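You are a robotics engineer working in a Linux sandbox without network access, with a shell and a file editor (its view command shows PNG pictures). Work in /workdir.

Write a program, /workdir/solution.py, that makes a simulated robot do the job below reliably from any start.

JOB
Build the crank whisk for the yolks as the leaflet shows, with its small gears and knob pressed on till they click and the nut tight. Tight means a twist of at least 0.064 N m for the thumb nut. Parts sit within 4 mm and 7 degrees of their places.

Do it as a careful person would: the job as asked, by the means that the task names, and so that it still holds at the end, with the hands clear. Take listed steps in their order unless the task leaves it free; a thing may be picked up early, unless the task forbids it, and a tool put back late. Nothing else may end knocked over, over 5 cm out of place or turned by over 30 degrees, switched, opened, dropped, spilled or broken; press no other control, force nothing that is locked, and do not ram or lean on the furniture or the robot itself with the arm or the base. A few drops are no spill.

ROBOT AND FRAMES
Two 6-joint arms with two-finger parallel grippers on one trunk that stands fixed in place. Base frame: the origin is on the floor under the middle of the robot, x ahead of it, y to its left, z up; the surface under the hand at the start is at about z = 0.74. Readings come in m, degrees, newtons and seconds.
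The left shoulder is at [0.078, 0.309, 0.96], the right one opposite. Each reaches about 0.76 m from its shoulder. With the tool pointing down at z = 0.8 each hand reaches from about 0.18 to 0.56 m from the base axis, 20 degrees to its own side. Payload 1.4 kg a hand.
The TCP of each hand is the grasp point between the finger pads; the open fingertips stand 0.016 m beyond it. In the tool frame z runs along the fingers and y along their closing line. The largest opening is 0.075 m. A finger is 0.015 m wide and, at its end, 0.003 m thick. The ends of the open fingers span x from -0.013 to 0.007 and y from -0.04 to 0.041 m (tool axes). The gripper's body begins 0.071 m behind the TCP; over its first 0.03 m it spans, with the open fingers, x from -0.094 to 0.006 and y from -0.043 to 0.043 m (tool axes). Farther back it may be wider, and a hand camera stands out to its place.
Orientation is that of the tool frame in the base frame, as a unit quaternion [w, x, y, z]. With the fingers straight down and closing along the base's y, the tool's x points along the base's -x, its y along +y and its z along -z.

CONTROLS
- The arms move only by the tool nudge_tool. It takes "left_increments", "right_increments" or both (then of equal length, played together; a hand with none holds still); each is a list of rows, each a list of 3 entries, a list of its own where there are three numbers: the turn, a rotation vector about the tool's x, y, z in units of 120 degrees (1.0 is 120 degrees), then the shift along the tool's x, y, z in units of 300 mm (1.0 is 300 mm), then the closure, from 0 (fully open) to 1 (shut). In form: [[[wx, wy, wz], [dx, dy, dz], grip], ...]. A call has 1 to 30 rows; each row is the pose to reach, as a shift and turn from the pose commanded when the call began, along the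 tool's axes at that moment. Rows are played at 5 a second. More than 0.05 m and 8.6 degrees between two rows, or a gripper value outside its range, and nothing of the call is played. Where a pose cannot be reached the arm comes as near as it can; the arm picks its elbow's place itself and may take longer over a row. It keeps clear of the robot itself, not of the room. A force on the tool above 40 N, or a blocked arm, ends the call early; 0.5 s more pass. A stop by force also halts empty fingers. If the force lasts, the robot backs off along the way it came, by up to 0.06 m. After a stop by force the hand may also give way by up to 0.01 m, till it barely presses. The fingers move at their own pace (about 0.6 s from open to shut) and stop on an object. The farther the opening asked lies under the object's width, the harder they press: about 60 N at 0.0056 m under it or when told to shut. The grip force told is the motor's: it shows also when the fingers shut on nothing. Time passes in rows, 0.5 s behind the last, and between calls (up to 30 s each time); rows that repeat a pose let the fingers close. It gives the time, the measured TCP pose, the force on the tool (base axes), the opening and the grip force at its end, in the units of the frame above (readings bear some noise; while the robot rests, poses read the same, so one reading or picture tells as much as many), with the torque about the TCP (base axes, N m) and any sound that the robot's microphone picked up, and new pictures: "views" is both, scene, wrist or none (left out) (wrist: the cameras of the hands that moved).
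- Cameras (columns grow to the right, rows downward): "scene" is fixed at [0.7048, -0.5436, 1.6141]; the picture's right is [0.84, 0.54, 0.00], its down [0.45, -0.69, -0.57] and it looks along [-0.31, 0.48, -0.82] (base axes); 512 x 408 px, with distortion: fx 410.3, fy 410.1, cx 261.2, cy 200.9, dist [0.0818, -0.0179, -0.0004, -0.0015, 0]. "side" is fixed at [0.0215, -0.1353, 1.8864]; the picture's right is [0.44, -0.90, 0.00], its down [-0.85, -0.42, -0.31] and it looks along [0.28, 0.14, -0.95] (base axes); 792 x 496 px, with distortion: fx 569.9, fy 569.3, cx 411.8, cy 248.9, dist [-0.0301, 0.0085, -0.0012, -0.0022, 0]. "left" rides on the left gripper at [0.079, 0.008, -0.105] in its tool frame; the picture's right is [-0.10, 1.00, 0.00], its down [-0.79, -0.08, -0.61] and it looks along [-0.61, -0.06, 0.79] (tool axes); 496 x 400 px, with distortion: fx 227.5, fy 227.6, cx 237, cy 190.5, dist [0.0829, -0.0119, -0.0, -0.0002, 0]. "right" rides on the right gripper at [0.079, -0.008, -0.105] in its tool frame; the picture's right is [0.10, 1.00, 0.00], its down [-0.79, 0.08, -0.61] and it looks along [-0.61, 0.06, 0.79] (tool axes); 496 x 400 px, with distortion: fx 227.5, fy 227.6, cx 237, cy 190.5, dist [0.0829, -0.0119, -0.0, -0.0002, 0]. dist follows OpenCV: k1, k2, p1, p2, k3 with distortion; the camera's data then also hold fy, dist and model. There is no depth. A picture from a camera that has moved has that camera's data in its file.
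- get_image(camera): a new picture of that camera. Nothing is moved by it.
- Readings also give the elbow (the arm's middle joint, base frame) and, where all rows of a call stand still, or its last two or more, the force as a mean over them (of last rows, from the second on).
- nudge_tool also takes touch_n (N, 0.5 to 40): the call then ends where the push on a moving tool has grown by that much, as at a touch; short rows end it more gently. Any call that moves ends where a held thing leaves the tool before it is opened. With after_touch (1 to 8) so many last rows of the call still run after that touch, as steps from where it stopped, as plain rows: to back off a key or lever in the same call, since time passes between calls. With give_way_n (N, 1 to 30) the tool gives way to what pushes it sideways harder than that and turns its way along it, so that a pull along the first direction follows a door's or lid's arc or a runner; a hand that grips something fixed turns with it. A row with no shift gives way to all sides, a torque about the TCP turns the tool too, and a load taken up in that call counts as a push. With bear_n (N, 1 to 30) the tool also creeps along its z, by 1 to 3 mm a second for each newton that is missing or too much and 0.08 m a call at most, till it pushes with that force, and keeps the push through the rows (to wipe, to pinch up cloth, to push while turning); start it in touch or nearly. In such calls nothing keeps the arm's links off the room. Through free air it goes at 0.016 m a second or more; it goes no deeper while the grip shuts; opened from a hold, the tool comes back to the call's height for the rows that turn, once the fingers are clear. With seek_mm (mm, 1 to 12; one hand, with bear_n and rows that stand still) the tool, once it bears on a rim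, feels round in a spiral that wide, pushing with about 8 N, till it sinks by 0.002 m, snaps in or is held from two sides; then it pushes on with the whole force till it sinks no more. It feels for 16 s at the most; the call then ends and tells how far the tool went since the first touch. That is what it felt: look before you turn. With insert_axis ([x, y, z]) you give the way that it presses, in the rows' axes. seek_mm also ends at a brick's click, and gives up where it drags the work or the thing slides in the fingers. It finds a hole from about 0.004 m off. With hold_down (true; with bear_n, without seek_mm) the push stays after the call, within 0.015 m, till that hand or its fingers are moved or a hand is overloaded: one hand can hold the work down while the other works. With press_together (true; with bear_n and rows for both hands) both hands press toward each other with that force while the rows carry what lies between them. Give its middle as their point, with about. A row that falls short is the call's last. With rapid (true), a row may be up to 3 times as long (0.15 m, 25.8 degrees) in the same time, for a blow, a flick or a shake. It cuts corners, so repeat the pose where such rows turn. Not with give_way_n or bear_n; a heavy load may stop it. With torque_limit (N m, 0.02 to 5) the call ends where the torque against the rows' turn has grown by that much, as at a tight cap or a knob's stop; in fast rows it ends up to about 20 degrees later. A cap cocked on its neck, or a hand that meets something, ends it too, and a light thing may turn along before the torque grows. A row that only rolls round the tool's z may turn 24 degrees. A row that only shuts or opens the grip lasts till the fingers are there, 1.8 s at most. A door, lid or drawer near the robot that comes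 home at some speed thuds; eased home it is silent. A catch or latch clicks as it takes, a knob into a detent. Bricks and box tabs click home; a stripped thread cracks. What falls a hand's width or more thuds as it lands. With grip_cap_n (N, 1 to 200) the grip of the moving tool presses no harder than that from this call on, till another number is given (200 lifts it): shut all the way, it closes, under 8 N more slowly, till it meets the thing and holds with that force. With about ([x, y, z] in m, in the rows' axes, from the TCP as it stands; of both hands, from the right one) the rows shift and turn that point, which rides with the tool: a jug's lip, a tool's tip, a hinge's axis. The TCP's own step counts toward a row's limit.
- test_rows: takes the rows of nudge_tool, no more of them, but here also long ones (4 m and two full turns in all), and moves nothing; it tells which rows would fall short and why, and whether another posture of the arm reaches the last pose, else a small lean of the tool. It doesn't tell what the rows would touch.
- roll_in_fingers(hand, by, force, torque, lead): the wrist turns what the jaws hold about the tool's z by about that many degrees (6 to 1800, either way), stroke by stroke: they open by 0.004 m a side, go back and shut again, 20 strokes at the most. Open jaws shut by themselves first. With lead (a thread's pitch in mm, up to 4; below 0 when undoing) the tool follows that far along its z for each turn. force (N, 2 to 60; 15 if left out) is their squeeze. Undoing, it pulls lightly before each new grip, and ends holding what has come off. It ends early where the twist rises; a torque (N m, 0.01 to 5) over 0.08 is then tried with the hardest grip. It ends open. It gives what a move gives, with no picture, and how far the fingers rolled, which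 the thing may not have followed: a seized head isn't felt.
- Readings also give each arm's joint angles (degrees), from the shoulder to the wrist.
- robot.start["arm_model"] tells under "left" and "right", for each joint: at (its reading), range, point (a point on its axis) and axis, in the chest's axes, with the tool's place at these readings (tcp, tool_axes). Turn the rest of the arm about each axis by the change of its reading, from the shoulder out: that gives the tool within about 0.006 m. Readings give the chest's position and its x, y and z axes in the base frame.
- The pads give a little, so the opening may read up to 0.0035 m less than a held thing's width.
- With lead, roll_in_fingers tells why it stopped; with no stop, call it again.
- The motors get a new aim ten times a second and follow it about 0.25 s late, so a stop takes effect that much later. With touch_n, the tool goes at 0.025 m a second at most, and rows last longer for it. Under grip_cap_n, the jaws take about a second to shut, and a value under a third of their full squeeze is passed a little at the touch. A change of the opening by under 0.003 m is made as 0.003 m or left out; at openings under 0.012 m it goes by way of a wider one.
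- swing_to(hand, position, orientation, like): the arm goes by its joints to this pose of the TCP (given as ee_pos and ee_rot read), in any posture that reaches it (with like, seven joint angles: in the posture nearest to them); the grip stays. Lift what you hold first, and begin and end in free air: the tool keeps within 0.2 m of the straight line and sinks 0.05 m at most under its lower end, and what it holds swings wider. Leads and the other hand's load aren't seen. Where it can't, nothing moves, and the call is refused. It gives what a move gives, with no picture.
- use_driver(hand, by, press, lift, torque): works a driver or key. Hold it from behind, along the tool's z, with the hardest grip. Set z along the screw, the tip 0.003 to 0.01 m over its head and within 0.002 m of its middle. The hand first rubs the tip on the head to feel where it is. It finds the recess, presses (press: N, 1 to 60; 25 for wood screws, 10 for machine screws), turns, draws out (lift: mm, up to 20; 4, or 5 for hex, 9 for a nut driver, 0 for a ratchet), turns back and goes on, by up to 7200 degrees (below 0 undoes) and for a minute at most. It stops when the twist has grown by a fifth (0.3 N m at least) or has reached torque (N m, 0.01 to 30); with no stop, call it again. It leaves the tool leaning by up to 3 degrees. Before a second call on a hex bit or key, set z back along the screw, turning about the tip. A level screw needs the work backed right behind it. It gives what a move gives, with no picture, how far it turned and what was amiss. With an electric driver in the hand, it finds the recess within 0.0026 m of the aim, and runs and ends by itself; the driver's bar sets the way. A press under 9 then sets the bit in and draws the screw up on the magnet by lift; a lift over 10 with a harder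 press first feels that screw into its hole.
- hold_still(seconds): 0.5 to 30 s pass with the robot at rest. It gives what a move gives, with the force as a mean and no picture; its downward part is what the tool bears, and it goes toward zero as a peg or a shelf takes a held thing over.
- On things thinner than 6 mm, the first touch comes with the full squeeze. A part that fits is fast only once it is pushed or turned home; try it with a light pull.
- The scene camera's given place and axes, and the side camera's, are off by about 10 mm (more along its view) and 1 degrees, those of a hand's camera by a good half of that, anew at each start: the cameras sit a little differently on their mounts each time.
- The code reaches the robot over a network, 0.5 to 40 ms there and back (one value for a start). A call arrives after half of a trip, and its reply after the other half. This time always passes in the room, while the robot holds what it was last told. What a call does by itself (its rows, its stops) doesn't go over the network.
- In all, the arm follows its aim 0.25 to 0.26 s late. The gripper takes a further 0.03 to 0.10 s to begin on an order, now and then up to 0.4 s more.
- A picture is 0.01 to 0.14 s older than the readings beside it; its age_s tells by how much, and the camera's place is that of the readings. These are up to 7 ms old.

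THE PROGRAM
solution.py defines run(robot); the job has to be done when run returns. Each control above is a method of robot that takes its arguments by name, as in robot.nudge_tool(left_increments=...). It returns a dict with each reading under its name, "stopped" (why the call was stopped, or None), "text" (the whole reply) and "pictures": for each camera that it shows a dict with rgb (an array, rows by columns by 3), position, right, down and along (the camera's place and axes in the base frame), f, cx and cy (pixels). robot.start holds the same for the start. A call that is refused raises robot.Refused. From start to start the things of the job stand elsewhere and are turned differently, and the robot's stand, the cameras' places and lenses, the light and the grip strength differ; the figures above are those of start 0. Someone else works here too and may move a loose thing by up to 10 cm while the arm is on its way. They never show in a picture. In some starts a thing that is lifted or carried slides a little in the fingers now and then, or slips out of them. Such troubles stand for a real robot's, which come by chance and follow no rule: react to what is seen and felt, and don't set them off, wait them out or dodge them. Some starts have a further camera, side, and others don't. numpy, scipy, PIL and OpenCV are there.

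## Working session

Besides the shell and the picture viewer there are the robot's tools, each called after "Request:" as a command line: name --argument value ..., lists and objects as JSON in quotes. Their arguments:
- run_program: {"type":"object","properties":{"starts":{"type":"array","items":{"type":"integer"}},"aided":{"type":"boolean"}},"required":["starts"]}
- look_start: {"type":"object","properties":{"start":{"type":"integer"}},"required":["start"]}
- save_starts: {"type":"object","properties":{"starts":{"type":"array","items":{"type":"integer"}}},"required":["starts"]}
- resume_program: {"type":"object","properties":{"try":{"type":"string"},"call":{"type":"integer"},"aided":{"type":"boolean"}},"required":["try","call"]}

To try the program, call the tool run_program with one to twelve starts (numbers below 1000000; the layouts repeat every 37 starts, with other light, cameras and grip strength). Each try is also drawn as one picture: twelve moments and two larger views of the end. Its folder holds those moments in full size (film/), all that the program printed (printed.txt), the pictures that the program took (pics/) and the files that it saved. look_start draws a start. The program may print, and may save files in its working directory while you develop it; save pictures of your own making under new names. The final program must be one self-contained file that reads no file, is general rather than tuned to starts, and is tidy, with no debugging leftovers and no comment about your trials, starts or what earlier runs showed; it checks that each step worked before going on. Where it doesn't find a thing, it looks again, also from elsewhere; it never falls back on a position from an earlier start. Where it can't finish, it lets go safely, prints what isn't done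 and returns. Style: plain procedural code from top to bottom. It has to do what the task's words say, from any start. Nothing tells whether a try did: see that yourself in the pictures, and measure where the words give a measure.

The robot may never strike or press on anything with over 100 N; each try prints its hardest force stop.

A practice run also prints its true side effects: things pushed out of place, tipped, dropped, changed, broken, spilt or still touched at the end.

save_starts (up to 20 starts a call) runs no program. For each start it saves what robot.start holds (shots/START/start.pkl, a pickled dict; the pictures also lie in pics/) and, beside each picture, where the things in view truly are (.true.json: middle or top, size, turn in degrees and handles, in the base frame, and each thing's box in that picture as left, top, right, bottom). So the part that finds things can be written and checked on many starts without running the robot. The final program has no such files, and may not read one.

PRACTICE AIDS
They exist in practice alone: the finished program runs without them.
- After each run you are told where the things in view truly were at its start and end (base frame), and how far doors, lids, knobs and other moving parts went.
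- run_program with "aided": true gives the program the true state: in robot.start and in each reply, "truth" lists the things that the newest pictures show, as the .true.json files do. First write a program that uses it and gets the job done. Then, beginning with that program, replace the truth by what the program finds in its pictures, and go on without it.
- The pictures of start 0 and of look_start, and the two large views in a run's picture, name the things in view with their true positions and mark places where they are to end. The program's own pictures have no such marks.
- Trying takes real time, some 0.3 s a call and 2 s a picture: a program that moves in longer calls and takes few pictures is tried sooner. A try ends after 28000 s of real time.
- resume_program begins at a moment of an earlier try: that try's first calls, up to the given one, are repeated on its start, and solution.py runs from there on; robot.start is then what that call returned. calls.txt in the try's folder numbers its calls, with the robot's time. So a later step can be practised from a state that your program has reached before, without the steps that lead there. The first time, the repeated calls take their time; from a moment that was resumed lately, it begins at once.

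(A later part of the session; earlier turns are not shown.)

```bash
cd /workdir && ls && wc -l src/*.py && cat build.sh && cat src/m_job.py src/k_fit.py
```

```text
L
__pycache__
ba0.py
ba1.py
ba2.py
ba3.py
build.sh
ck.txt
dev.py
dims.py
ev.py
kin0.py
meas.py
mont.py
nut.txt
pics
pl.py
runs
shots
solution.py
src
start0
survey_design.py
t.py
tmp
   326 src/a_arm.py
   240 src/b_calib.py
    40 src/base.py
   236 src/c_fit.py
    98 src/d_parts.py
   177 src/e_space.py
    49 src/exp2.py
    53 src/exp3.py
    54 src/exp4.py
    13 src/exp5.py
     3 src/exp6.py
    33 src/exp7.py
    44 src/exp8.py
    22 src/exp9.py
    30 src/exp_cal.py
    13 src/exp_move.py
   287 src/f_find.py
   177 src/g_look.py
   203 src/h_grip.py
   173 src/i_carry.py
   152 src/j_seat.py
   143 src/k_fit.py
   144 src/m_job.py
    74 src/zdev.py
  2784 total
#!/bin/bash
# build.sh [extra files]: concatenates src/[a-y]_*.py and the extras into solution.py
cd /workdir; cat src/[a-y]_*.py "$@" > solution.py; python3 -m py_compile solution.py && wc -l solution.py


# The leaflet's steps: each part, the part that bears it, and its seat on that one.
STEPS = [("beater", "bowl", in_mm(*at, 7)) for at in SOCKETS] + [("lid", "bowl", in_mm(0, 0, 78))] \
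    + [("small gear", "lid", in_mm(*at, 15.5)) for at in SOCKETS] \
    + [("drive gear", "lid", in_mm(*POST, 15)), ("cover", "lid", in_mm(0, 0, 15)),
       ("crank", "lid", in_mm(*POST, 51.5, -63)), ("nut", "lid", in_mm(*POST, 67.5)),
       ("knob", "crank", in_mm(58.1, 0, 3.3))]
CLICKING = ("small gear", "knob")


def stand_bowl():
    """Find the bowl, and move it if it is not in a good place for the work."""
    for moves in range(6):
        bowl = loose("bowl")
        views = inspect(bowl)
        if views:
            plan = plan_bowl(bowl) if bowl.get("shifts", 0) < 1 and WORLD["failures"] < 4 else None
            if plan is None:
                bowl["level"] = level_at(bowl["pose"][None, :3, 3])[0]
                return
            hand, grasp, pose = plan
            pick(hand, bowl, grasp, views)
            put(hand, pose)
            bowl["shifts"] = 1
    raise Trouble("the bowl is not to be seen")


def seen_seated(thing, base, seat):
    """Whether close pictures show a part in its seat; it is looked at from new sides while they don't."""
    kind, solids = thing["kind"], SHAPES[thing["kind"]]
    for _ in range(3):
        views = close_views(thing, 35)
        sight_base(base, views)
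        covers = covers_near(thing["pose"][:3, 3], thing)
        pose = hunt_pose(solids, thing["pose"], views, [1, 1, 1.5, 2, 2, 3], covers)
        pose = fit_pose(solids, pose, views, [2, 2, 2, 2, 2, 5], covers, (3, 2, 1.5))
        shown = support(solids, pose, views, covers) / KINDS[kind]["support"]
        error = seat_error(dict(thing, pose=pose), base, seat)
        note("check", kind, shown, error)  #dev
        snap("check " + kind, views, [(kind, pose), (base["kind"], base["pose"])])  #dev
        if shown > 0.5:
            thing["pose"] = pose
            if (np.abs(error) < (3.5, 3, 7, 6)).all():
                return True
    return False


def fit_part(kind, bearer, seat):
    """One step of the leaflet."""
    base = built(bearer)[0]
    held = [hand for hand in SIDE if ARMS[hand]["held"] is not None]
    hand = held[0] if held else fetch(kind, base["pose"] @ seat)
    thing = ARMS[hand]["held"]
    line_up(hand, base, seat)
    checkpoint("over " + kind)  #dev
    WORLD["clicked"] = False
    for _ in range(3):
        aim(hand, base, seat)
        if insert(hand, base, seat) < 3:
            break
    else:
        raise Trouble(f"the {kind} does not go into its seat")
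    if kind in CLICKING:
        click_home(hand, ARMS[hand]["hold"][:3, 3])
    done = screw_down(hand) if kind == "nut" else True
    let_go(hand)
    thing["level"] = base["level"] + seat[2, 3]
    lift(hand, 0.04)
    seated = seen_seated(thing, base, seat)
    for _ in range(2):
        if kind in CLICKING and not WORLD["clicked"]:
            tamp(thing)
            seated = seen_seated(thing, base, seat)
    if not seated or not done or (kind in CLICKING and not WORLD["clicked"]):
        WORLD["undone"].append(f"the {kind} may not be home")


def recover(trouble):
    """Get the hands free and clear after a step has gone wrong, and look for what was lost."""
    lost = []
    for hand, arm in ARMS.items():
        play_rows(hand, [arm["aim"]], [arm["grip"]])
        thing = arm["held"]
        if thing is not None and not still_held(hand):
            lost.append(spot_of(thing["kind"], tool(hand) @ arm["hold"]))
            let_go(hand)
            forget(thing)
        if posture_room(hand, arm["q"][None], other=False)[0] < 0.02:
            lift(hand, 0.05)
    if isinstance(trouble, Lost):
        find_whisk()
        return
    for hand, arm in ARMS.items():
        if arm["held"] is not None:
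            put_aside(hand)
    for spot in lost:
        seek(spot)


def attempt(step, *arguments):
    """Do a step, recovering and trying again where it goes wrong. False if it cannot be done."""
    trouble = None
    for WORLD["failures"] in range(8):
        try:
            if trouble is not None:
                recover(trouble)
            step(*arguments)
            return True
        except (Trouble, WORLD["robot"].Refused) as error:
            trouble = error
            note("TROUBLE", error, [l.split(", in ")[-1] for l in traceback.format_exc().split("\n") if "File" in l])  #dev
    WORLD["undone"].append(str(trouble))
    return False


def finish():
    """Leave both hands empty and clear of the work."""
    for hand in SIDE:
        try:
            if ARMS[hand]["held"] is not None:
                put_aside(hand)
            if not park(hand):
                lift(hand, 0.06)
        except (Trouble, WORLD["robot"].Refused) as error:
            WORLD["undone"].append(str(error))


def run(robot):
    robot = Counted(robot)  #dev
    begin(robot)
    WORLD["undone"] = []
    if not restore(robot):  #dev
      survey(); seek(); checkpoint("survey")  #dev
    if built() or attempt(stand_bowl):
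        for step in STEPS[len(built()) - 1:]:
            checkpoint("before " + step[0])  #dev
            if not attempt(fit_part, *step):
                break
    finish()
    left = [step[0] for step in STEPS[max(len(built()) - 1, 0):]]
    for line in WORLD["undone"] + ["not fitted: " + ", ".join(left)] * bool(left):
        print("Not done:", line)
    judge()  #dev


def push_lead(hand, q, point, force):
    """How far the motors must aim beyond a posture to push down at a point with some force."""
    return -force * jacobian(hand, q, point)[2] / STIFFNESS


def press(hand, poses, point, force):
    """Pass some tool poses while the push at a point of the tool goes over to a new force."""
    arm = ARMS[hand]
    postures = joints_for(hand, np.array(poses))
    aims = np.array([q + arm["sag"] + load_lead(hand, q) + push_lead(hand, q, place(pose, point), force)
                     for q, pose in zip(postures, poses)])
    ramp = np.linspace(arm["aim"], aims[0], max(3, row_count(hand, arm["aim"], aims[0], 0.012)) + 1)[1:]
    return play_rows(hand, np.r_[ramp, aims], [arm["grip"]] * (len(ramp) + len(aims)))


def insert(hand, base, seat):
    """Lower the held part into its seat, rocking it where it sticks. Returns how far over the seat it stays."""
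    arm, goal = ARMS[hand], seat_goal(hand, base, seat)
    spec, foot = HANDLING[arm["held"]["kind"]], arm["hold"][:3, 3]
    height = target = spec["entry"] / 1000 + 0.004
    rest, rocked = spec["rest"] / 1000, 0
    trace = []  #dev
    while height > rest + 0.002 and rocked < 4:
        if target > max(height - 0.008, rest - 0.005):
            target -= 0.004
            reply = move(hand, shifted(goal, UP * target), 0.002, free=False)
        else:
            rocked += 1
            ring = [shifted(goal, yaw_turn(angle) @ (0.0015 + 0.001 * rocked, 0, height)) for angle in range(0, 720, 60)]
            reply = press(hand, ring + [shifted(goal, UP * height)] * 2, foot, 2 + rocked)
            target = min(target, tool(hand)[2, 3] - goal[2, 3] - 0.002)
        if reply["stopped"]:
            raise Trouble(f"the {hand} hand was stopped: {reply['stopped']}")
        height = tool(hand)[2, 3] - goal[2, 3]
        trace.append((round(1000 * target), round(1000 * height, 1)) if not rocked else (-99, round(1000 * height, 1)))  #dev
    home = shifted(goal, UP * max(min(height, rest + 0.01), rest))
    press(hand, [home], foot, 3)
    press(hand, [shifted(goal, UP * (tool(hand) - goal)[2, 3])], foot, 0.5)
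    sight_seat(hand, base, 1)
    note("insert", *trace[-7:], "error", seat_error(arm["held"], base, seat))  #dev
    return seat_error(arm["held"], base, seat)[1] - spec["rest"]


def click_home(hand, point):
    """Push down ever harder at a point of the tool, till a click is heard."""
    here = tool(hand)
    for force in (8, 13, 17, 21, 25, 29, 33):
        if WORLD["clicked"] or press(hand, [here] * 2, point, force)["stopped"]:
            break
        note("  press", force, 1000 * (tool(hand) - here)[:3, 3])  #dev
        if np.linalg.norm((tool(hand) - here)[:2, 3]) > 0.012:
            break
    press(hand, [here], point, 0)


def tamp(thing):
    """Press a part home from above, with the tips of shut fingers."""
    top = place(thing["pose"], UP * SKINS[thing["kind"]][:, 2].max())
    tip, options = np.array([0.0005, 0, 0.016]), []
    turns = np.array([tool_turn(yaw, lean) for lean in (0, 10, 20) for yaw in range(0, 360, 15)])
    goals = frame(turns, top - turns @ tip)
    for hand in SIDE:
        costs = pose_costs(hand, goals, 0.0, 0.03, obstacles(thing)) + 40 * (1 + turns[:, 2, 2])
        options.append((costs.min(), hand, costs.argmin()))
    cost, hand, best = min(options)
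    if np.isfinite(cost):
        set_grip(hand, 1.0)
        go_to(hand, shifted(goals[best], UP * 0.03))
        settle(hand, shifted(goals[best], UP * 0.005))
        lower(hand, goals[best], (0, -0.003), speed=0.002)
        click_home(hand, tip)
        lift(hand, 0.04)


def spun(pose, axis, degrees, drop=0.0):
    """A pose turned clockwise about an upright axis, and lowered."""
    R = yaw_turn(-degrees)
    return frame(R, axis - R @ axis - UP * drop) @ pose


def free_arc(hand, pose, axis):
    """How many degrees back and on the tool can turn about an upright axis."""
    ends = []
    for way in (-1, 1):
        poses = np.array([spun(pose, axis, way * angle, drop) for angle in range(5, 200, 5) for drop in (0, 0.007)])
        q = joints_for(hand, poses)
        free = (joint_margin(q) > 3) & (body_room(hand, q) > 0) & (ball_room(*arm_balls(hand, q), obstacles(), 0.01) > 0.005)
        ends.append(way * 5 * (np.cumprod(free).sum() // 2))
    return ends


def twist_felt(hand):
    """The torque against a clockwise turn, as a mean over some readings."""
    twists = []
    for _ in range(4):
        take_readings(WORLD["robot"].hold_still(seconds=0.5), hand)
        twists.append(ARMS[hand]["twist"])
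    note("  twists", twists)  #dev
    return np.mean(twists)


def screw_down(hand):
    """Turn the held nut stroke by stroke, pushing down to keep the whisk still, till it is tight."""
    arm = ARMS[hand]
    park(OTHER[hand])
    start, foot = tool(hand), arm["hold"][:3, 3]
    axis = place(start, foot) * (1, 1, 0)
    first, last = free_arc(hand, start, axis)
    if last - first < 40:
        raise Trouble("there is no room to turn the nut")
    angle, turned, tight = 0.0, 0.0, False
    while not tight and turned < 3600:
        pose = spun(start, axis, angle, min(turned, 2160) / 360000)
        press(hand, [pose], foot, NUT_PUSH)
        step = 6.0 if turned < 1500 else 3.0
        while angle < last - 1 and not tight:
            turns = np.arange(1, 21) * step if arm["twist"] < 0.09 else np.array([1.5, 3])
            turns = np.minimum(turns[turns < last - angle + step], last - angle)
            poses = np.array([spun(start, axis, angle + t, min(turned + t, 2160) / 360000) for t in turns])
            way = joints_for(hand, poses)
            extra = np.array([push_lead(hand, q, place(M, foot), NUT_PUSH) for q, M in zip(way, poses)])
            reply = drive(hand, way, extra, free=False, torque_limit=0.1)
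            reached = angle + turns[-1]
            if reply["stopped"]:
                reached = angle + wrap(heading(spun(start, axis, angle)[:2, 1]) - heading(tool(hand)[:2, 1]) - 60) + 60
                press(hand, [spun(start, axis, reached + 1, min(turned, 2160) / 360000)], foot, NUT_PUSH)
            note("  turn", round(turned), round(angle), round(reached), arm["twist"], round(1000 * (tool(hand) - start)[2, 3], 1), reply["stopped"], nut_truth())  #dev
            angle, turned = reached, turned + reached - angle
            tight = arm["twist"] > 0.1 and twist_felt(hand) > NUT_TWIST
        pose = spun(start, axis, angle - tight, min(turned, 2160) / 360000)
        press(hand, [pose], foot, 0)
        if not tight:
            set_grip(hand, grip_for(opening("nut")))
            back = [spun(start, axis, a, min(turned, 2160) / 360000) for a in np.r_[angle:first:-6, first]]
            drive(hand, joints_for(hand, np.array(back)), free=False)
            settle(hand, back[-1], 0.0008)
            set_grip(hand, 1.0)
            angle = first
            if not still_held(hand):
                raise Trouble("the nut is no longer on its stud")
    return tight
```

```bash
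cd /workdir && cat src/zdev.py && cat src/i_carry.py
```

```text
# ---- dev helpers
import pickle, time, json, os, glob, traceback
np.set_printoptions(precision=2, suppress=True, linewidth=200, legacy='1.25')
DEV = dict(calls=0, n=0, t0=time.time())
STD = ['time_s', 'chest position', 'chest axes'] + [h + '_' + k for h in SIDE for k in ('ee_pos', 'ee_rot', 'force', 'wrist_torque', 'finger_gap', 'finger_force', 'joint angles', 'elbow', 'mean force')]
class Counted:
    def __init__(s, r): s.r = r; s.start = r.start; s.Refused = r.Refused
    def __getattr__(s, k):
        f = getattr(s.r, k)
        def g(**a):
            DEV['calls'] += 1; r = f(**a); DEV['time'] = r.get('time_s', 0)
            if 'truth' in r: DEV['truth'] = r['truth']
            odd = [l for l in r['text'].split('\n') if l.split(':')[0] not in STD and 'joints allow' not in l]
            if odd and k != 'get_image': note('  >', k[:5], ' | '.join(odd)[:400])
            return r
        return g
def note(*a):
    with open('log.txt', 'a') as f: print(f"[{DEV['calls']} {time.process_time():.0f}s]", *[round(float(x), 3) if isinstance(x, (float, np.floating)) else x for x in a], file=f)
def slim(V): return [{k: x for k, x in v.items() if k not in ('features', 'matches', 'fields', 'clear')} for v in V]
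def keep_survey(V, misfit):
    note('survey', len(V), misfit); tr = WORLD['robot'].start.get('truth')
    if tr is None: return
    for t in WORLD['robot'].get_image(camera='scene')['truth']:
        if not any(u['name'] == t['name'] and np.linalg.norm(np.subtract(u['centre'], t['centre'])) < .01 for u in tr): tr.append(t)
    pickle.dump((slim(V), tr, {h: (ARMS[h]['errors'], ARMS[h]['mount']) for h in SIDE}), open('survey.pkl', 'wb'))
def checkpoint(tag):
    W = {k: v for k, v in WORLD.items() if k not in ('robot', 'reply', 'trees')}
    pickle.dump((W, ARMS, DEV.get('time')), open(f"ck_{DEV['calls']}.pkl", 'wb')); note('CHECKPOINT', tag)
def restore(robot):
    """After resume_program: load the checkpoint named in /workdir/ck.txt (try call)."""
    if robot.start.get('time_s', 9) < 5: return False
    run, call = open('/workdir/ck.txt').read().split()
    W, A, T = pickle.load(open(f'/workdir/runs/{run}/ck_{call}.pkl', 'rb'))
    WORLD.update(W); ARMS.update(A); [t.setdefault('level', TABLE) for t in W['things'] if t.get('built')]; [a.setdefault('twist', 0) for a in A.values()]; DEV['calls'] = int(call); note('restored', run, call); return True
def virt(v, P, size, px=300, gamma=.75):
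    eye = v['camera'][:3, 3]; d = unit(P - eye); r = unit(np.cross(d, UP)); dn = np.cross(d, r); a = (np.arange(px) - px / 2 + .5) * size / px
    uv = project(v, P + a[None, :, None] * r + a[:, None, None] * dn).astype(np.float32)
    im = cv2.remap(v['rgb'], uv, None, cv2.INTER_CUBIC); im = (255 * (im / 255) ** gamma).astype(np.uint8)
    def to(Q):
        X = np.asarray(Q) - eye; X = X / (X @ d)[..., None] * np.linalg.norm(P - eye); return np.stack([X @ r, X @ dn], -1) * px / size + px / 2 - .5
    return im, to
def snap(tag, views, items, centre=None, size=None):
    """Save the views, with the edges of (kind, pose) items drawn in, and the data."""
    DEV['n'] += 1; name = f"s{DEV['calls']:04d}_{tag.replace(' ', '')}"; ims = []
    centre = spot_of(*items[0]) if centre is None else centre; size = size or max(.07, 1.3 * np.ptp(SKINS[items[0][0]], axis=0).max())
    for v in views:
        im, to = virt(v, centre, size); raw = im.copy()
        for (kind, pose), col in zip(items, [(255, 0, 255), (255, 255, 0), (0, 255, 0)]):
            P, _ = part_edges(SHAPES[kind], pose, v, [(SHAPES[k], M) for k, M in items if M is not pose]); P = P[sample(v['clear'], project(v, P)) > .99]
            for p in to(P): cv2.circle(im, tuple(int(c) for c in np.round(p * 8)), 6, col, -1, cv2.LINE_AA, 3)
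        cv2.putText(im, name[1:] + ' ' + v['hand'][0], (3, 12), 0, .4, (255, 255, 0)); ims += [raw, im]
    cv2.imwrite(name + '.jpg', np.concatenate(ims, 1)[..., ::-1])
    V = [dict({k: x for k, x in v.items() if k != 'fields'}, clear=v['clear'].astype(np.uint8), rgb=cv2.imencode('.png', v['rgb'])[1]) for v in views]
    import gzip; pickle.dump((V, items, WORLD['things'], WORLD['table'], DEV.get('truth')), gzip.open(name + '.pgz', 'wb', 1))
def weigh(hand, last):
    arm = ARMS[hand]; kind = arm['held']['kind']; u = load_lead(hand, last) / HANDLING[kind]['mass'] / FRICTION
    d = (last - arm['q'] + arm['sag'] + load_lead(hand, last)) / FRICTION
    with open('mass.txt', 'a') as f: print(DEV['calls'], kind, round(u @ d / (u @ u), 3), round(1 / np.linalg.norm(u), 3), np.degrees(last - arm['q']), np.degrees(arm['sag']), file=f)
def nut_truth():
    if not DEV.get('nut'): return ''
    return [(t['centre'][2], t['yaw']) for t in WORLD['robot'].get_image(camera='scene').get('truth', []) if t['name'][:7] in ('thumb n', 'crank a', 'beating', 'gear li')]
def judge():
    """Truth of the finished whisk in the lid's frame."""
    tr = []
    for cam in ('scene', 'left', 'right'):
        for t in WORLD['robot'].get_image(camera=cam).get('truth', []):
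            if not any(u['name'] == t['name'] and u['centre'] == t['centre'] for u in tr): tr.append(t)
    B = [t for t in tr if t['name'] == 'beating bowl']
    if not B: return
    M = inverse(frame(yaw_turn(B[0]['yaw']), np.array(B[0]['centre']) - (0, 0, .044)))
    note('JUDGE', *[(t['name'].split()[-1][:5], *(1000 * place(M, t['centre'])).round().astype(int).tolist(), int(wrap(t['yaw'] - B[0]['yaw'])), t['tilt']) for t in tr if 'board' not in t['name'] and 'leaf' not in t['name'] and t is not B[0]])
DEV['nut'] = os.path.exists('/workdir/nut.txt')


def forget(thing):
    WORLD["things"][:] = [other for other in WORLD["things"] if other is not thing]


def seek(around=None):
    """Search for the missing parts: first near a place, if one is given, then all over the table."""
    for radius in ((0.17, 2, 2) if around is not None else (2, 2)):
        if not missing_kinds():
            return
        cells = table_cells(0.03)
        if radius < 1:
            cells = cells[np.linalg.norm((cells - around)[:, :2], axis=1) < radius]
        if len(cells):
            find_parts(sweep(cells), cells.min(0)[:2] - 0.03, cells.max(0)[:2] + 0.03)
        note("seek", radius, missing_kinds())  #dev


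def inspect(thing):
    """Fit a loose part anew in close pictures, and return these. If it is not there, it is sought instead."""
    kind, spot = thing["kind"], spot_of(thing["kind"], thing["pose"])
    views, covers = close_views(thing), covers_near(spot, thing)
    fits = [polish(kind, thing["pose"], views, covers)]
    if fits[0][0] < 1.3 * KINDS[kind]["support"] or len(KINDS[kind]["rests"]) > 1:
        fits.append(locate(kind, views, spot, 0.03 if thing.get("unsettled") else 0.008, KINDS[kind]["rests"], covers))
    score, pose = max(fits, key=lambda fit: fit[0])
    thing.update(pose=pose, trust=trust(kind, score, pose, views), unsettled=False)
    note("inspect", kind, [round(f[0], 2) for f in fits], "trust", thing["trust"], "moved", 1000 * (spot_of(kind, pose) - spot), "tilt", angle_between(pose[:3, 2], UP))  #dev
    snap("inspect " + kind, views, [(kind, pose)])  #dev
    if thing["trust"] < 0.75:
        WORLD["doubted"].append((kind, spot))
        forget(thing)
        seek(spot)
        return None
    return views


def go_to(hand, goal, **options):
    if not travel(hand, joints_for(hand, goal), **options):
        raise Trouble(f"the {hand} hand finds no way")


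def settle(hand, goal, tolerance=0.0006):
    """Bring the tool exactly to a pose in free air."""
    for _ in range(4):
        if move(hand, goal)["stopped"]:
            raise Trouble(f"the {hand} hand was stopped: {WORLD['reply']['stopped']}")
        if np.linalg.norm((tool(hand) - goal)[:3, 3]) < tolerance:
            break


def lower(hand, goal, heights, slack=0.003, speed=0.006):
    """Go down to a pose by way of some heights over it. False if something holds the tool up."""
    for height in heights:
        reply = move(hand, shifted(goal, UP * height), speed, free=False)
        if reply["stopped"] or tool(hand)[2, 3] > goal[2, 3] + height + slack:
            note("held up at", height, 1000 * (tool(hand) - goal)[:3, 3])  #dev
            return False
    return True


def lift(hand, height):
    """Go straight up as far as the arm allows, by height at the most."""
    poses = shifted(np.tile(tool(hand), (8, 1, 1)), np.arange(1, 9)[:, None] * UP * height / 8)
    count = np.cumprod(joint_margin(joints_for(hand, poses)) > 0.5).sum()
    return move(hand, poses[max(count, 1) - 1], 0.01)


def let_go(hand):
    """Open the fingers a little and leave what they held where it is."""
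    arm = ARMS[hand]
    thing = arm["held"]
    thing["pose"] = tool(hand) @ arm["hold"]
    unloaded = arm["aim"] - load_lead(hand, arm["q"])
    play_rows(hand, [unloaded] * 5, [arm["grip"]] * 2 + [grip_for(opening(thing["kind"]))] * 3)
    arm["held"] = None


def still_held(hand):
    arm = ARMS[hand]
    width = HANDLING[arm["held"]["kind"]]["width"] / 1000
    return min(0.4 * width - 0.0012, width - 0.006) < arm["gap"] < width + 0.005 and arm["gap"] >= width - 0.0048


def pick(hand, thing, grasp, views):
    """Take a thing with a grasp, after a last look from above it, and lift it."""
    arm, kind = ARMS[hand], thing["kind"]
    set_grip(hand, grip_for(opening(kind)))
    go_to(hand, shifted(thing["pose"] @ grasp, UP * HOVER), rest=2)
    last, covers = [look_past(hand)], covers_near(thing["pose"][:3, 3], thing)
    pose = fit_pose(SHAPES[kind], thing["pose"], last + views, [1, 1, 0.3, 1, 1, 1], covers, (3, 2, 1.5))
    score = support(SHAPES[kind], fit_pose(SHAPES[kind], pose, last, [1, 1, 1, 1, 1, 1], covers, (3, 2)), last, covers)
    note("hover", kind, score / KINDS[kind]["support"], 1000 * (pose - thing["pose"])[:3, 3])  #dev
    snap("hover " + kind, last, [(kind, pose)])  #dev
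    if score < 0.5 * KINDS[kind]["support"]:
        raise Trouble(f"the {kind} is no longer where it was")
    thing["pose"], goal = pose, pose @ grasp
    if not lower(hand, goal, (0.025, 0.008)):
        raise Trouble(f"something is in the way to the {kind}")
    settle(hand, shifted(goal, UP * 0.008), 0.001)
    if not lower(hand, goal, (0,), speed=0.004):
        raise Trouble(f"the fingers do not get round the {kind}")
    set_grip(hand, 1.0)
    hold = inverse(tool(hand)) @ pose
    centred = (inverse(grasp) - hold)[1, 3]
    arm.update(held=thing, hold=shifted(hold, (0, centred, 0)))
    note("gripped", kind, "gap", 1000 * arm["gap"], arm["squeeze"], "off", 1000 * (tool(hand) - goal)[:3, 3])  #dev
    thing["unsettled"] = True
    if not still_held(hand) or lift(hand, HOVER)["stopped"] or not still_held(hand):
        raise Trouble(f"the {kind} is not in the fingers")


def carry_goal(hand, pose, rise):
    """The cost and the pose of the best way for the tool to lower what it holds into a pose."""
    arm = ARMS[hand]
    kind, hold, spins = arm["held"]["kind"], arm["hold"], np.zeros(1)
    if HANDLING[kind]["round"]:
        hold, spins = hold @ frame(yaw_turn(heading(hold[1, :2]) - 90)), np.arange(0, 360, 10)
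    goals = levelled(kind, pose) @ frame(turn(np.radians(spins)[:, None] * UP)) @ inverse(hold)
    costs = pose_costs(hand, goals, opening(kind), rise, obstacles()) + 4 * goals[:, 2, 1] ** 2
    costs = np.where(np.isfinite(costs), costs, 100 + goals[:, 2, 2] - np.minimum(joint_margin(rough_joints(hand, goals)), 10))
    return costs.min(), goals[costs.argmin()]


def put(hand, pose):
    """Set what a hand holds down in a pose."""
    thing, goal = ARMS[hand]["held"], carry_goal(hand, pose, HOVER)[1]
    go_to(hand, shifted(goal, UP * HOVER))
    if lower(hand, goal, (0.02, 0.006)):
        lower(hand, goal, (-0.001,), speed=0.003)
    note("put", thing["kind"], 1000 * (tool(hand) - goal)[:3, 3], "gap", 1000 * ARMS[hand]["gap"])  #dev
    let_go(hand)
    if 1 < angle_between(pose[:3, 2], UP) < 45:
        thing["pose"] = set_down(thing["kind"], np.eye(3), spot_of(thing["kind"], thing["pose"]))
    lift(hand, HOVER + 0.02)


def put_aside(hand):
    """Set what a hand holds down in any free place."""
    thing, options = ARMS[hand]["held"], []
    thing["pose"] = tool(hand) @ ARMS[hand]["hold"]
    for rest, releases in resting_places(hand, hand, thing):
        as_held = set_down(thing["kind"], thing["pose"][:3, :3], spot_of(thing["kind"], rest))
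        options += [(extra + carry_goal(hand, pose, HOVER)[0], pose) for extra, pose in releases + [(20, as_held)]]
    if not options:
        raise Trouble(f"there is no free place for the {thing['kind']}")
    put(hand, min(options, key=lambda option: option[0])[1])


def loose(kind):
    """The best known loose part of a kind; it is sought if there is none."""
    for _ in range(2):
        things = [thing for thing in WORLD["things"] if thing["kind"] == kind and "level" not in thing]
        if things:
            return max(things, key=lambda thing: thing["trust"] + thing.get("shifts", 0))
        seek()
    raise Trouble(f"no {kind} is to be seen")


def fetch(kind, seat):
    """Take a part so that it can be brought to its seat, by way of handier places if need be. Returns the hand."""
    for _ in range(6):
        thing = loose(kind)
        views = inspect(thing)
        if views:
            hand, grasp, release = plan_grasp(thing, seat)
            pick(hand, thing, grasp, views)
            if release is None:
                return hand
            put(hand, release)
            thing["shifts"] = thing.get("shifts", 0) + 1
    raise Trouble(f"the {kind} cannot be taken the right way round")
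```

```bash
cd /workdir && cat src/j_seat.py src/h_grip.py
```

```text
def in_mm(x, y, z, yaw=0.0):
    return frame(yaw_turn(yaw), np.array([x, y, z]) / 1000)


def built(kind=None):
    """The parts that are in their seats; these alone have a level, the height at which they belong."""
    return [thing for thing in WORLD["things"] if "level" in thing and kind in (None, thing["kind"])]


def move_whisk(base, pose):
    """Note that one part of the whisk stands in a new pose, and all the others with it."""
    change = pose @ inverse(base["pose"])
    for thing in [base] if base["kind"] == "crank" else built():
        thing["pose"] = pose if thing is base else change @ thing["pose"]


def sight_base(base, views):
    """Fit a part of the whisk anew, and correct each camera's place by it. Returns how well it shows."""
    solids, covers = SHAPES[base["kind"]], covers_near(base["pose"][:3, 3], base)
    before = base["pose"]  #dev
    upright = frame(yaw_turn(heading(base["pose"][:2, 0])), np.r_[base["pose"][:2, 3], base["level"]])
    move_whisk(base, fit_pose(solids, base["pose"], views, [2, 2, 0.1, 0.05, 0.05, 2], covers, expected=upright))
    shifts = []  #dev
    for view in views:
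        seen = fit_pose(solids, base["pose"], [view], [1, 1, 1, 0.1, 0.1, 0.1], covers, (2, 1.5))
        view["camera"] = base["pose"] @ inverse(seen) @ view["camera"]
        shifts.append((1000 * (seen - base["pose"])[:3, 3]).round(1).tolist())  #dev
    score = support(solids, base["pose"], views, covers) / KINDS[base["kind"]]["support"]
    note("  base", base["kind"], score, twist_between(before, base["pose"]) * np.r_[[1000] * 3, [57.3] * 3], shifts)  #dev
    return score


def fit_hold(hand, views, doubt):
    """Fit how a hand holds its part; doubt is how many mm it may have slid. Returns how well it shows."""
    arm, back = ARMS[hand], inverse(tool(hand))
    kind, hold = arm["held"]["kind"], arm["hold"]
    solids = SHAPES[kind]
    covers = [(shape, back @ pose) for shape, pose in covers_near(tool(hand)[:3, 3], arm["held"])]
    for view in views:
        edge_field(view)
    views = [dict(view, camera=back @ view["camera"]) for view in views]
    for _ in range(2 if doubt > 1 else 0):
        hold = hunt_pose(solids, hold, views, [doubt, 0.6, doubt, 1.5, 2 * doubt, 1.5], covers, 0.01 * UP)
        if KINDS[kind]["repeat"] < 360:
            hold = search_pose(solids, hold @ frame(spins(kind)), views, np.zeros((1, 3)), 0.0)[0][1]
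    hold = fit_pose(solids, hold, views, [1.5, 1.5, 1.5, 2, 3, 2], covers, (3, 2, 1.5, 1.5))
    score = support(solids, hold, views, covers) / KINDS[kind]["support"]
    note("  hold", kind, score, twist_between(arm["hold"], hold) * np.r_[[1000] * 3, [57.3] * 3])  #dev
    arm["hold"], arm["held"]["pose"] = hold, tool(hand) @ hold
    return score


def seat_goal(hand, base, seat):
    """The tool pose that brings the held part home; a round part keeps its present turn."""
    arm = ARMS[hand]
    pose = base["pose"] @ seat
    if HANDLING[arm["held"]["kind"]]["round"]:
        pose = pose @ frame(yaw_turn(heading((inverse(pose) @ tool(hand) @ arm["hold"])[:2, 0])))
    return pose @ inverse(arm["hold"])


def seat_error(thing, base, seat):
    """How far a part is from its seat: aside and above in mm, tilted and turned in degrees."""
    M = inverse(base["pose"] @ seat) @ thing["pose"]
    turned = 0.0 if HANDLING[thing["kind"]]["round"] else heading(M[:2, 0])
    return np.array([1000 * np.linalg.norm(M[:2, 3]), 1000 * M[2, 3], angle_between(M[:3, 2], UP), turned])


def sight_seat(hand, base, doubt):
    """Measure the whisk and the held part with both cameras. Returns how well each shows."""
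    arm, watcher = ARMS[hand], OTHER[hand]
    thing = arm["held"]
    thing["pose"] = tool(hand) @ arm["hold"]
    distance = np.linalg.norm((tool(hand) - tool(watcher) @ camera_mount(watcher))[:3, 3])
    views = [look_past(hand), look_past(watcher, distance + 0.012)]
    scores = sight_base(base, views), fit_hold(hand, views, doubt)
    snap("seat " + thing["kind"], views, [(thing["kind"], thing["pose"]), (base["kind"], base["pose"])], thing["pose"][:3, 3] + UP * 0.005, 0.16 if thing["kind"] in ("lid", "cover") else 0.09)  #dev
    return scores


def find_whisk():
    """Search the table for the whisk where it no longer shows in its place."""
    main = (built("lid") or built("bowl"))[0]
    kind, spot = main["kind"], spot_of(main["kind"], main["pose"])
    cells = table_cells(0.03)
    views = sweep(cells[np.linalg.norm((cells - spot)[:, :2], axis=1) < 0.18] * (1, 1, 0) + spot * UP)
    views = sorted(views, key=lambda view: np.linalg.norm(view["camera"][:3, 3] - spot))
    poses = [shifted(frame(yaw_turn(yaw), main["pose"][:3, 3]), d) for d in shift_grid(0.1, 0.04)
             for yaw in heading(main["pose"][:2, 0]) + np.arange(-40, 41, 10)]
    ranked = search_pose(SHAPES[kind], poses, views[:4], shift_grid(0.03, 0.004), 2.0)
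    poses = [hunt_pose(SHAPES[kind], pose, views, [3, 3, 0.5, 0.3, 0.3, 8]) for _, pose in ranked[:5]] + [main["pose"]]
    move_whisk(main, max(poses, key=lambda pose: support(SHAPES[kind], pose, views)))
    note("find whisk", 1000 * (spot_of(kind, main["pose"]) - spot))  #dev
    sight_base(main, close_views(main))


def watch(hand, goal, seat_pose):
    """Bring the other hand's camera to see the held part enter its seat, from the side."""
    arm = ARMS[hand]
    thing, spec = arm["held"], HANDLING[arm["held"]["kind"]]
    near = shifted(goal, UP * (spec["entry"] + 4) / 1000)
    points = skin_points(thing["kind"], near @ arm["hold"], 80)
    points = np.r_[points[np.argsort(points[:, 2])[:50]], [seat_pose[:3, 3] + UP * spec["entry"] / 1000] * 15]
    beside = [joints_for(hand, pose) for pose in (near, goal, shifted(goal, UP * (spec["rise"] / 1000 + 0.02)))]
    distance = 0.14 + 0.45 * np.ptp(SKINS[thing["kind"]], axis=0).max()
    peer([OTHER[hand]], points, distance, 30, near @ camera_mount(hand), thing, beside)


def line_up(hand, base, seat):
    """Carry the held part to just over its seat, with the other hand's camera watching."""
    arm = ARMS[hand]
    kind = arm["held"]["kind"]
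    rise, entry = HANDLING[kind]["rise"] / 1000, HANDLING[kind]["entry"] / 1000 + 0.004
    goal = carry_goal(hand, base["pose"] @ seat, rise)[1]
    go_to(hand, shifted(goal, UP * rise))
    watch(hand, goal, base["pose"] @ seat)
    hold = arm["hold"]
    base_shown, part_shown = sight_seat(hand, base, 2.5)
    if part_shown < 0.7:
        arm["hold"] = hold
        base_shown, part_shown = sight_seat(hand, base, 6)
    if part_shown < 0.5:
        raise Trouble(f"the {kind} does not sit right in the fingers")
    if base_shown < 0.4:
        raise Lost("the whisk is not where it was")
    goal = seat_goal(hand, base, seat)
    postures = joints_for(hand, np.array([goal, shifted(goal, UP * entry)]))
    if joint_margin(postures).min() < 0.5 or hand_room(goal[None], hand_balls(arm["gap"]), obstacles())[0] < -0.0025:
        raise Trouble(f"the {kind} cannot be brought home as it is held")
    if arms_apart(hand, postures).min() < 0.005:
        watch(hand, goal, base["pose"] @ seat)
    settle(hand, shifted(goal, UP * rise), 0.0015)
    if not lower(hand, goal, np.arange(entry, rise, 0.025)[::-1], 0.006):
        raise Trouble(f"something is in the way of the {kind}")


def aim(hand, base, seat):
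    """Hold the part exactly over its seat, by sight."""
    arm = ARMS[hand]
    entry = UP * (HANDLING[arm["held"]["kind"]]["entry"] + 4) / 1000
    for _ in range(3):
        goal = shifted(seat_goal(hand, base, seat), entry)
        settle(hand, goal, 0.001)
        meant = goal @ arm["hold"], base["pose"]
        sight_seat(hand, base, 1)
        change = twist_between(meant[0], goal @ arm["hold"]) - twist_between(meant[1], base["pose"])
        note("  change", change * np.r_[[1000] * 3, [57.3] * 3])  #dev
        if np.linalg.norm(change[:2]) < 0.001 and np.linalg.norm(change[3:5]) < 0.02:
            break
    settle(hand, shifted(seat_goal(hand, base, seat), entry))


# How each part is gripped and fitted, in kg, mm and degrees. width: between the pads; stretches: heights where the
# pads may touch; lean: how far the fingers may point off its axis; round: whether its turn is of no matter;
# tip: how far it may lean when let go and still come to rest as meant; rise: from how high over its seat it is
# lowered; entry: the height where it begins to fit closely; rest: the height where it stays till pressed or turned.
HANDLING = {
    "bowl": dict(mass=0.44, width=5.5, stretches=[(72, 89)], lean=36, round=False, tip=0, rise=40, entry=0, rest=0),
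    "beater": dict(mass=0.02, width=5.3, stretches=[(72, 97), (2, 18)], lean=126, round=True, tip=0, rise=92, entry=19, rest=0),
    "lid": dict(mass=0.16, width=9.6, stretches=[(30, 68)], lean=72, round=False, tip=0, rise=45, entry=25, rest=0),
    "small gear": dict(mass=0.005, width=23, stretches=[(0.5, 10)], lean=114, round=True, tip=40, rise=30, entry=10, rest=0.5),
    "drive gear": dict(mass=0.04, width=20.5, stretches=[(11, 36)], lean=96, round=True, tip=36, rise=80, entry=64, rest=0),
    "cover": dict(mass=0.06, width=34, stretches=[(22, 35)], lean=72, round=False, tip=0, rise=76, entry=18, rest=0),
    "crank": dict(mass=0.03, width=30, stretches=[(0.5, 15.5)], lean=72, round=False, tip=0, rise=42, entry=16, rest=0),
    "nut": dict(mass=0.01, width=24.6, stretches=[(3, 14.9)], lean=102, round=True, tip=40, rise=30, entry=12, rest=5.5),
    "knob": dict(mass=0.01, width=24.6, stretches=[(21, 33)], lean=114, round=True, tip=0, rise=36, entry=17, rest=1),
}
HOVER = 0.045
NUT_PUSH = 8.0
NUT_TWIST = 0.15


def opening(kind):
    """How wide the fingers open to take a part or to let it go."""
    return {"bowl": 0.03, "beater": 0.02}.get(kind, HANDLING[kind]["width"] / 1000 + 0.012)


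def grasp_table(kind):
    """Tool poses in a part's frame, by way of holding and by turn round the part, with their costs."""
    spec = HANDLING[kind]
    if "grasps" in spec:
        return spec["grasps"]
    poses, costs = [], []
    for low, high in spec["stretches"]:
        line = np.arange(low, high, 0.5)[:, None] * UP / 1000
        for lean in range(-spec["lean"], spec["lean"] + 1, 6):
            R = tool_turn(0, lean)
            for station in np.linspace(low + 1, high - 1, 4):
                for depth in (3, 6, 10):
                    M = frame(R, (station * UP - R @ (-depth / 6, 0, 15.3 - depth)) / 1000)
                    x, _, z = 1000 * place(inverse(M), line).T
                    contact = 0.5 * ((z < 14.5) & (z > -10) & (x < 5.3) & (x > np.maximum(0.94 * z - 17.8, -12))).sum()
                    if contact >= 4:
                        poses.append(M)
                        costs.append(8 / min(contact, 14) + (lean / 60) ** 2 + 3 / depth * abs(R[0, 2]))
    if kind == "bowl":
        poses = frame(turn([-0.142, 0, 0]), (0, 0.0558, 0)) @ poses
    axis = np.r_[POST if kind in ("lid", "cover") else (0, 0), 0] / 1000
    poses = frame(turn(np.radians(np.arange(0, 360, 10))[:, None] * UP), axis) @ np.array(poses)[:, None]
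    balls = hand_balls(opening(kind))
    tried = poses[:, :1] if spec["round"] or kind == "bowl" else poses
    centres = balls[:, :3] @ np.swapaxes(tried[..., :3, :3], -1, -2) + tried[..., None, :3, 3]
    room = 1000 * (cKDTree(SKINS[kind]).query(centres, distance_upper_bound=0.04)[0] - balls[:, 3]).min(-1)
    costs = np.array(costs)[:, None] + np.where(room > 1, 1.5 / np.clip(room, 1, 5), np.inf) + np.zeros(36)
    usable = np.isfinite(costs).any(1)
    spec["grasps"] = poses[usable], costs[usable]
    return spec["grasps"]


def levelled(kind, pose):
    """A round part's pose, spun about its axis so that its y lies level."""
    if not HANDLING[kind]["round"] or abs(pose[2, 2]) > 0.999:
        return pose
    return pose @ frame(yaw_turn(heading(pose[2, :2])))


def pose_costs(hand, poses, gap, rise, tree):
    """What it costs to lower the tool by rise into each of some poses: the less room and reach to spare, the more."""
    costs = np.full(len(poses), np.inf)
    low, high = rough_joints(hand, poses), rough_joints(hand, shifted(poses, UP * rise))
    margin = np.minimum(joint_margin(low), joint_margin(high) + 1)
    good = np.flatnonzero(margin > 2.5)
    good = good[np.minimum(body_room(hand, low[good]), body_room(hand, high[good])) > 0]
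    good = good[ball_room(*arm_balls(hand, low[good]), tree, 0.01) > 0.005]
    room, balls = np.full(len(poses), 0.008), hand_balls(gap)
    for height in (0, 0.008, 0.02, 0.04):
        room[good] = np.minimum(room[good], hand_room(shifted(poses[good], UP * height), balls, tree, 0.008))
        good = good[room[good] > 0.0004]
    costs[good] = 6 / (margin[good] - 1.5) + 2.5 / (1000 * room[good] + 0.6)
    return costs


def grasp_costs(hand, thing, pose, rise, partner=None):
    """The cost of each grasp of a thing at some pose; partner's costs tell which ways of holding are of use."""
    kind = thing["kind"]
    grasps, own = grasp_table(kind)
    poses, costs = levelled(kind, pose) @ grasps, np.full(own.shape, np.inf)
    wanted = np.isfinite(own) & (poses[..., 2, 2] < 0.05) & (np.abs(poses[..., 2, 1]) < 0.55)
    if partner is not None:
        wanted &= np.isfinite(partner.min(1, keepdims=True) if HANDLING[kind]["round"] else partner)
    if wanted.any():
        costs[wanted] = pose_costs(hand, poses[wanted], opening(kind), rise, obstacles(thing))
        costs[wanted] += 4 * poses[wanted][:, 2, 1] ** 2
    return costs


def cheapest(kind, taking, leaving):
    """The cost and the index of the best grasp for taking a part at one place and leaving it at another."""
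    total = grasp_table(kind)[1] + taking + (leaving.min(1, keepdims=True) if HANDLING[kind]["round"] else leaving)
    return total.min(), np.unravel_index(total.argmin(), total.shape)


def clutter(*but):
    """A search tree, in plan, of all that stands on the table and the boards."""
    points = obstacles(*but).data
    return cKDTree(points[points[:, 2] > level_at(points, -0.001) + 0.003, :2])


def reach_of(hand, points):
    return np.linalg.norm((points - shoulder(hand))[..., :2], axis=-1)


def even_cells(radius, step=0.015):
    """Places on the table or on a board with level ground all round them."""
    cells = table_cells(step)
    cells = cells[on_table(cells, radius + 0.025)]
    levels = level_at(cells[:, None] + shift_grid(radius, radius / 4))
    cells[:, 2] = levels[:, 0]
    return cells[np.ptp(levels, axis=1) == 0]


def resting_places(hand, then, thing):
    """A few free places for a thing, handy for one hand and then for the next: its pose at rest in each,
    and the poses in which it may be let go there, with their extra costs."""
    kind, spec, random = thing["kind"], HANDLING[thing["kind"]], WORLD["random"]
    radius = 0.068 if kind in ("lid", "cover") else 0.055 if kind in ("beater", "crank", "drive gear") else 0.035
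    cells, tree = even_cells(radius), clutter(thing)
    room = tree.query(cells[:, :2])[0] - radius
    cost = (np.maximum(reach_of(hand, cells) - 0.45, 0) + 1.3 * np.maximum(reach_of(then, cells) - 0.42, 0)
            + 2 * np.maximum(0.32 - cells[:, 0], 0) + 2 * np.maximum(0.07 - room, 0) + 0.02 * random.random(len(cells)))
    cost[room < 0.005] = np.inf
    upright = KINDS[kind]["rests"][0] == 0
    toppled = upright and thing["pose"][2, 2] < 0.6
    for _ in range(3):
        if not np.isfinite(cost).any():
            return
        spot = cells[cost.argmin()]
        cost[np.linalg.norm(cells - spot, axis=1) < 0.07] = np.inf
        yaws = np.arange(0, 360, 72) + 72 * random.random()
        tilts = [t for t in KINDS[kind]["rests"] if 0 < t < 170 and (toppled or not upright)] + [0] * upright
        for tilt in tilts:
            for yaw in yaws[:1] if spec["round"] and not tilt else yaws:
                rest = set_down(kind, yaw_turn(yaw) @ turn([0, np.radians(tilt), 0]), spot)
                releases = [(0, rest)]
                if toppled and not tilt:
                    releases += [(2 * share, set_down(kind, yaw_turn(y) @ turn([0, np.radians(share * spec["tip"]), 0]), spot))
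                                 for y in yaws for share in (0.5, 1)]
                if tree.query(place(rest, SKINS[kind][::5])[:, :2])[0].min() > 0.012:
                    yield rest, releases


def plan_grasp(thing, seat):
    """Choose a hand and a grasp to bring a thing to its seat, or first to a handier place, which is then given too."""
    kind, random = thing["kind"], WORLD["random"]
    grasps, rise = grasp_table(kind)[0], HANDLING[kind]["rise"] / 1000
    takes = {hand: grasp_costs(hand, thing, thing["pose"], HOVER) for hand in SIDE}
    seats = {hand: grasp_costs(hand, thing, seat, rise) for hand in SIDE}
    failures = WORLD["failures"]
    for hand in SIDE:
        takes[hand] += 0.5 * min(failures, 4) * (random.random((len(grasps), 1)) + random.random(36))
        if kind == "nut":
            seats[hand][grasps[:, 0, 2, 2] > -0.999] = np.inf
    options = [cheapest(kind, takes[hand], seats[hand]) + (hand, None) for hand in SIDE]
    direct = min(option[0] for option in options)
    hand, then = (min(SIDE, key=lambda h: (costs[h] + grasp_table(kind)[1]).min()) for costs in (takes, seats))
    for rest, releases in resting_places(hand, then, thing) if direct > 7 + failures else ():
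        later = min(cheapest(kind, grasp_costs(h, thing, rest, HOVER, seats[h]), seats[h])[0] for h in SIDE)
        for extra, release in releases:
            cost, index = cheapest(kind, takes[hand], grasp_costs(hand, thing, release, HOVER, takes[hand]))
            options.append((0.4 * cost + extra + min(later, 25) + 1 + 2 * thing.get("shifts", 0), index, hand, release))
    cost, index, hand, release = min(options, key=lambda option: option[0])
    if np.isinf(cost):
        raise Trouble(f"no way to take the {kind}")
    grasp = inverse(thing["pose"]) @ levelled(kind, thing["pose"]) @ grasps[index]
    note("plan", kind, hand, "direct", direct, "cost", cost, "lean", round(np.degrees(np.arctan2(grasps[index[0], 0, 0, 2], -grasps[index[0], 0, 2, 2]))), "take", takes[hand][index], "own", grasp_table(kind)[1][index], "stage" if release is not None else "")  #dev
    return hand, grasp, release


def whisk_place(bowl):
    """Where the bowl should stand for both hands to work on it freely."""
    cells, tree = even_cells(0.064), clutter(bowl)
    cells = cells[tree.query(cells[:, :2])[0] > 0.082]
    poses = np.array([bowl["pose"]] + [frame(yaw_turn(yaw), cell) for cell in cells for yaw in range(0, 360, 30)])
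    posts = (poses @ np.r_[np.array(POST) / 1000, 0, 1])[:, :3]
    handles = (poses @ (-0.115, 0, 0, 1))[:, :3]
    left, right = reach_of("left", posts), reach_of("right", posts)
    cost = (6 * np.maximum(np.minimum(left, right) - 0.41, 0) + 1.5 * np.maximum(right - 0.45, 0)
            + np.maximum(left - 0.47, 0) + 3 * np.maximum(0.33 - poses[:, 0, 3], 0)
            + 3 * np.maximum(0.12 - tree.query(poses[:, :2, 3])[0], 0) + np.maximum(0.07 - tree.query(handles[:, :2])[0], 0)
            + 0.15 * np.linalg.norm(poses[:, :3, 3] - bowl["pose"][:3, 3], axis=1) + 0.2 * (np.arange(len(poses)) > 0))
    return poses[np.argsort(cost)]


def plan_bowl(bowl):
    """The hand, the grasp and the new pose for moving the bowl, or None if it may stay."""
    takes = {hand: grasp_costs(hand, bowl, bowl["pose"], HOVER) for hand in SIDE}
    for pose in whisk_place(bowl)[:25]:
        if np.array_equal(pose, bowl["pose"]):
            return None
        cost, index, hand = min(cheapest("bowl", takes[h], grasp_costs(h, bowl, pose, HOVER, takes[h])) + (h,) for h in SIDE)
        if cost < 6:
            return hand, grasp_table("bowl")[0][index], pose
    return None
```

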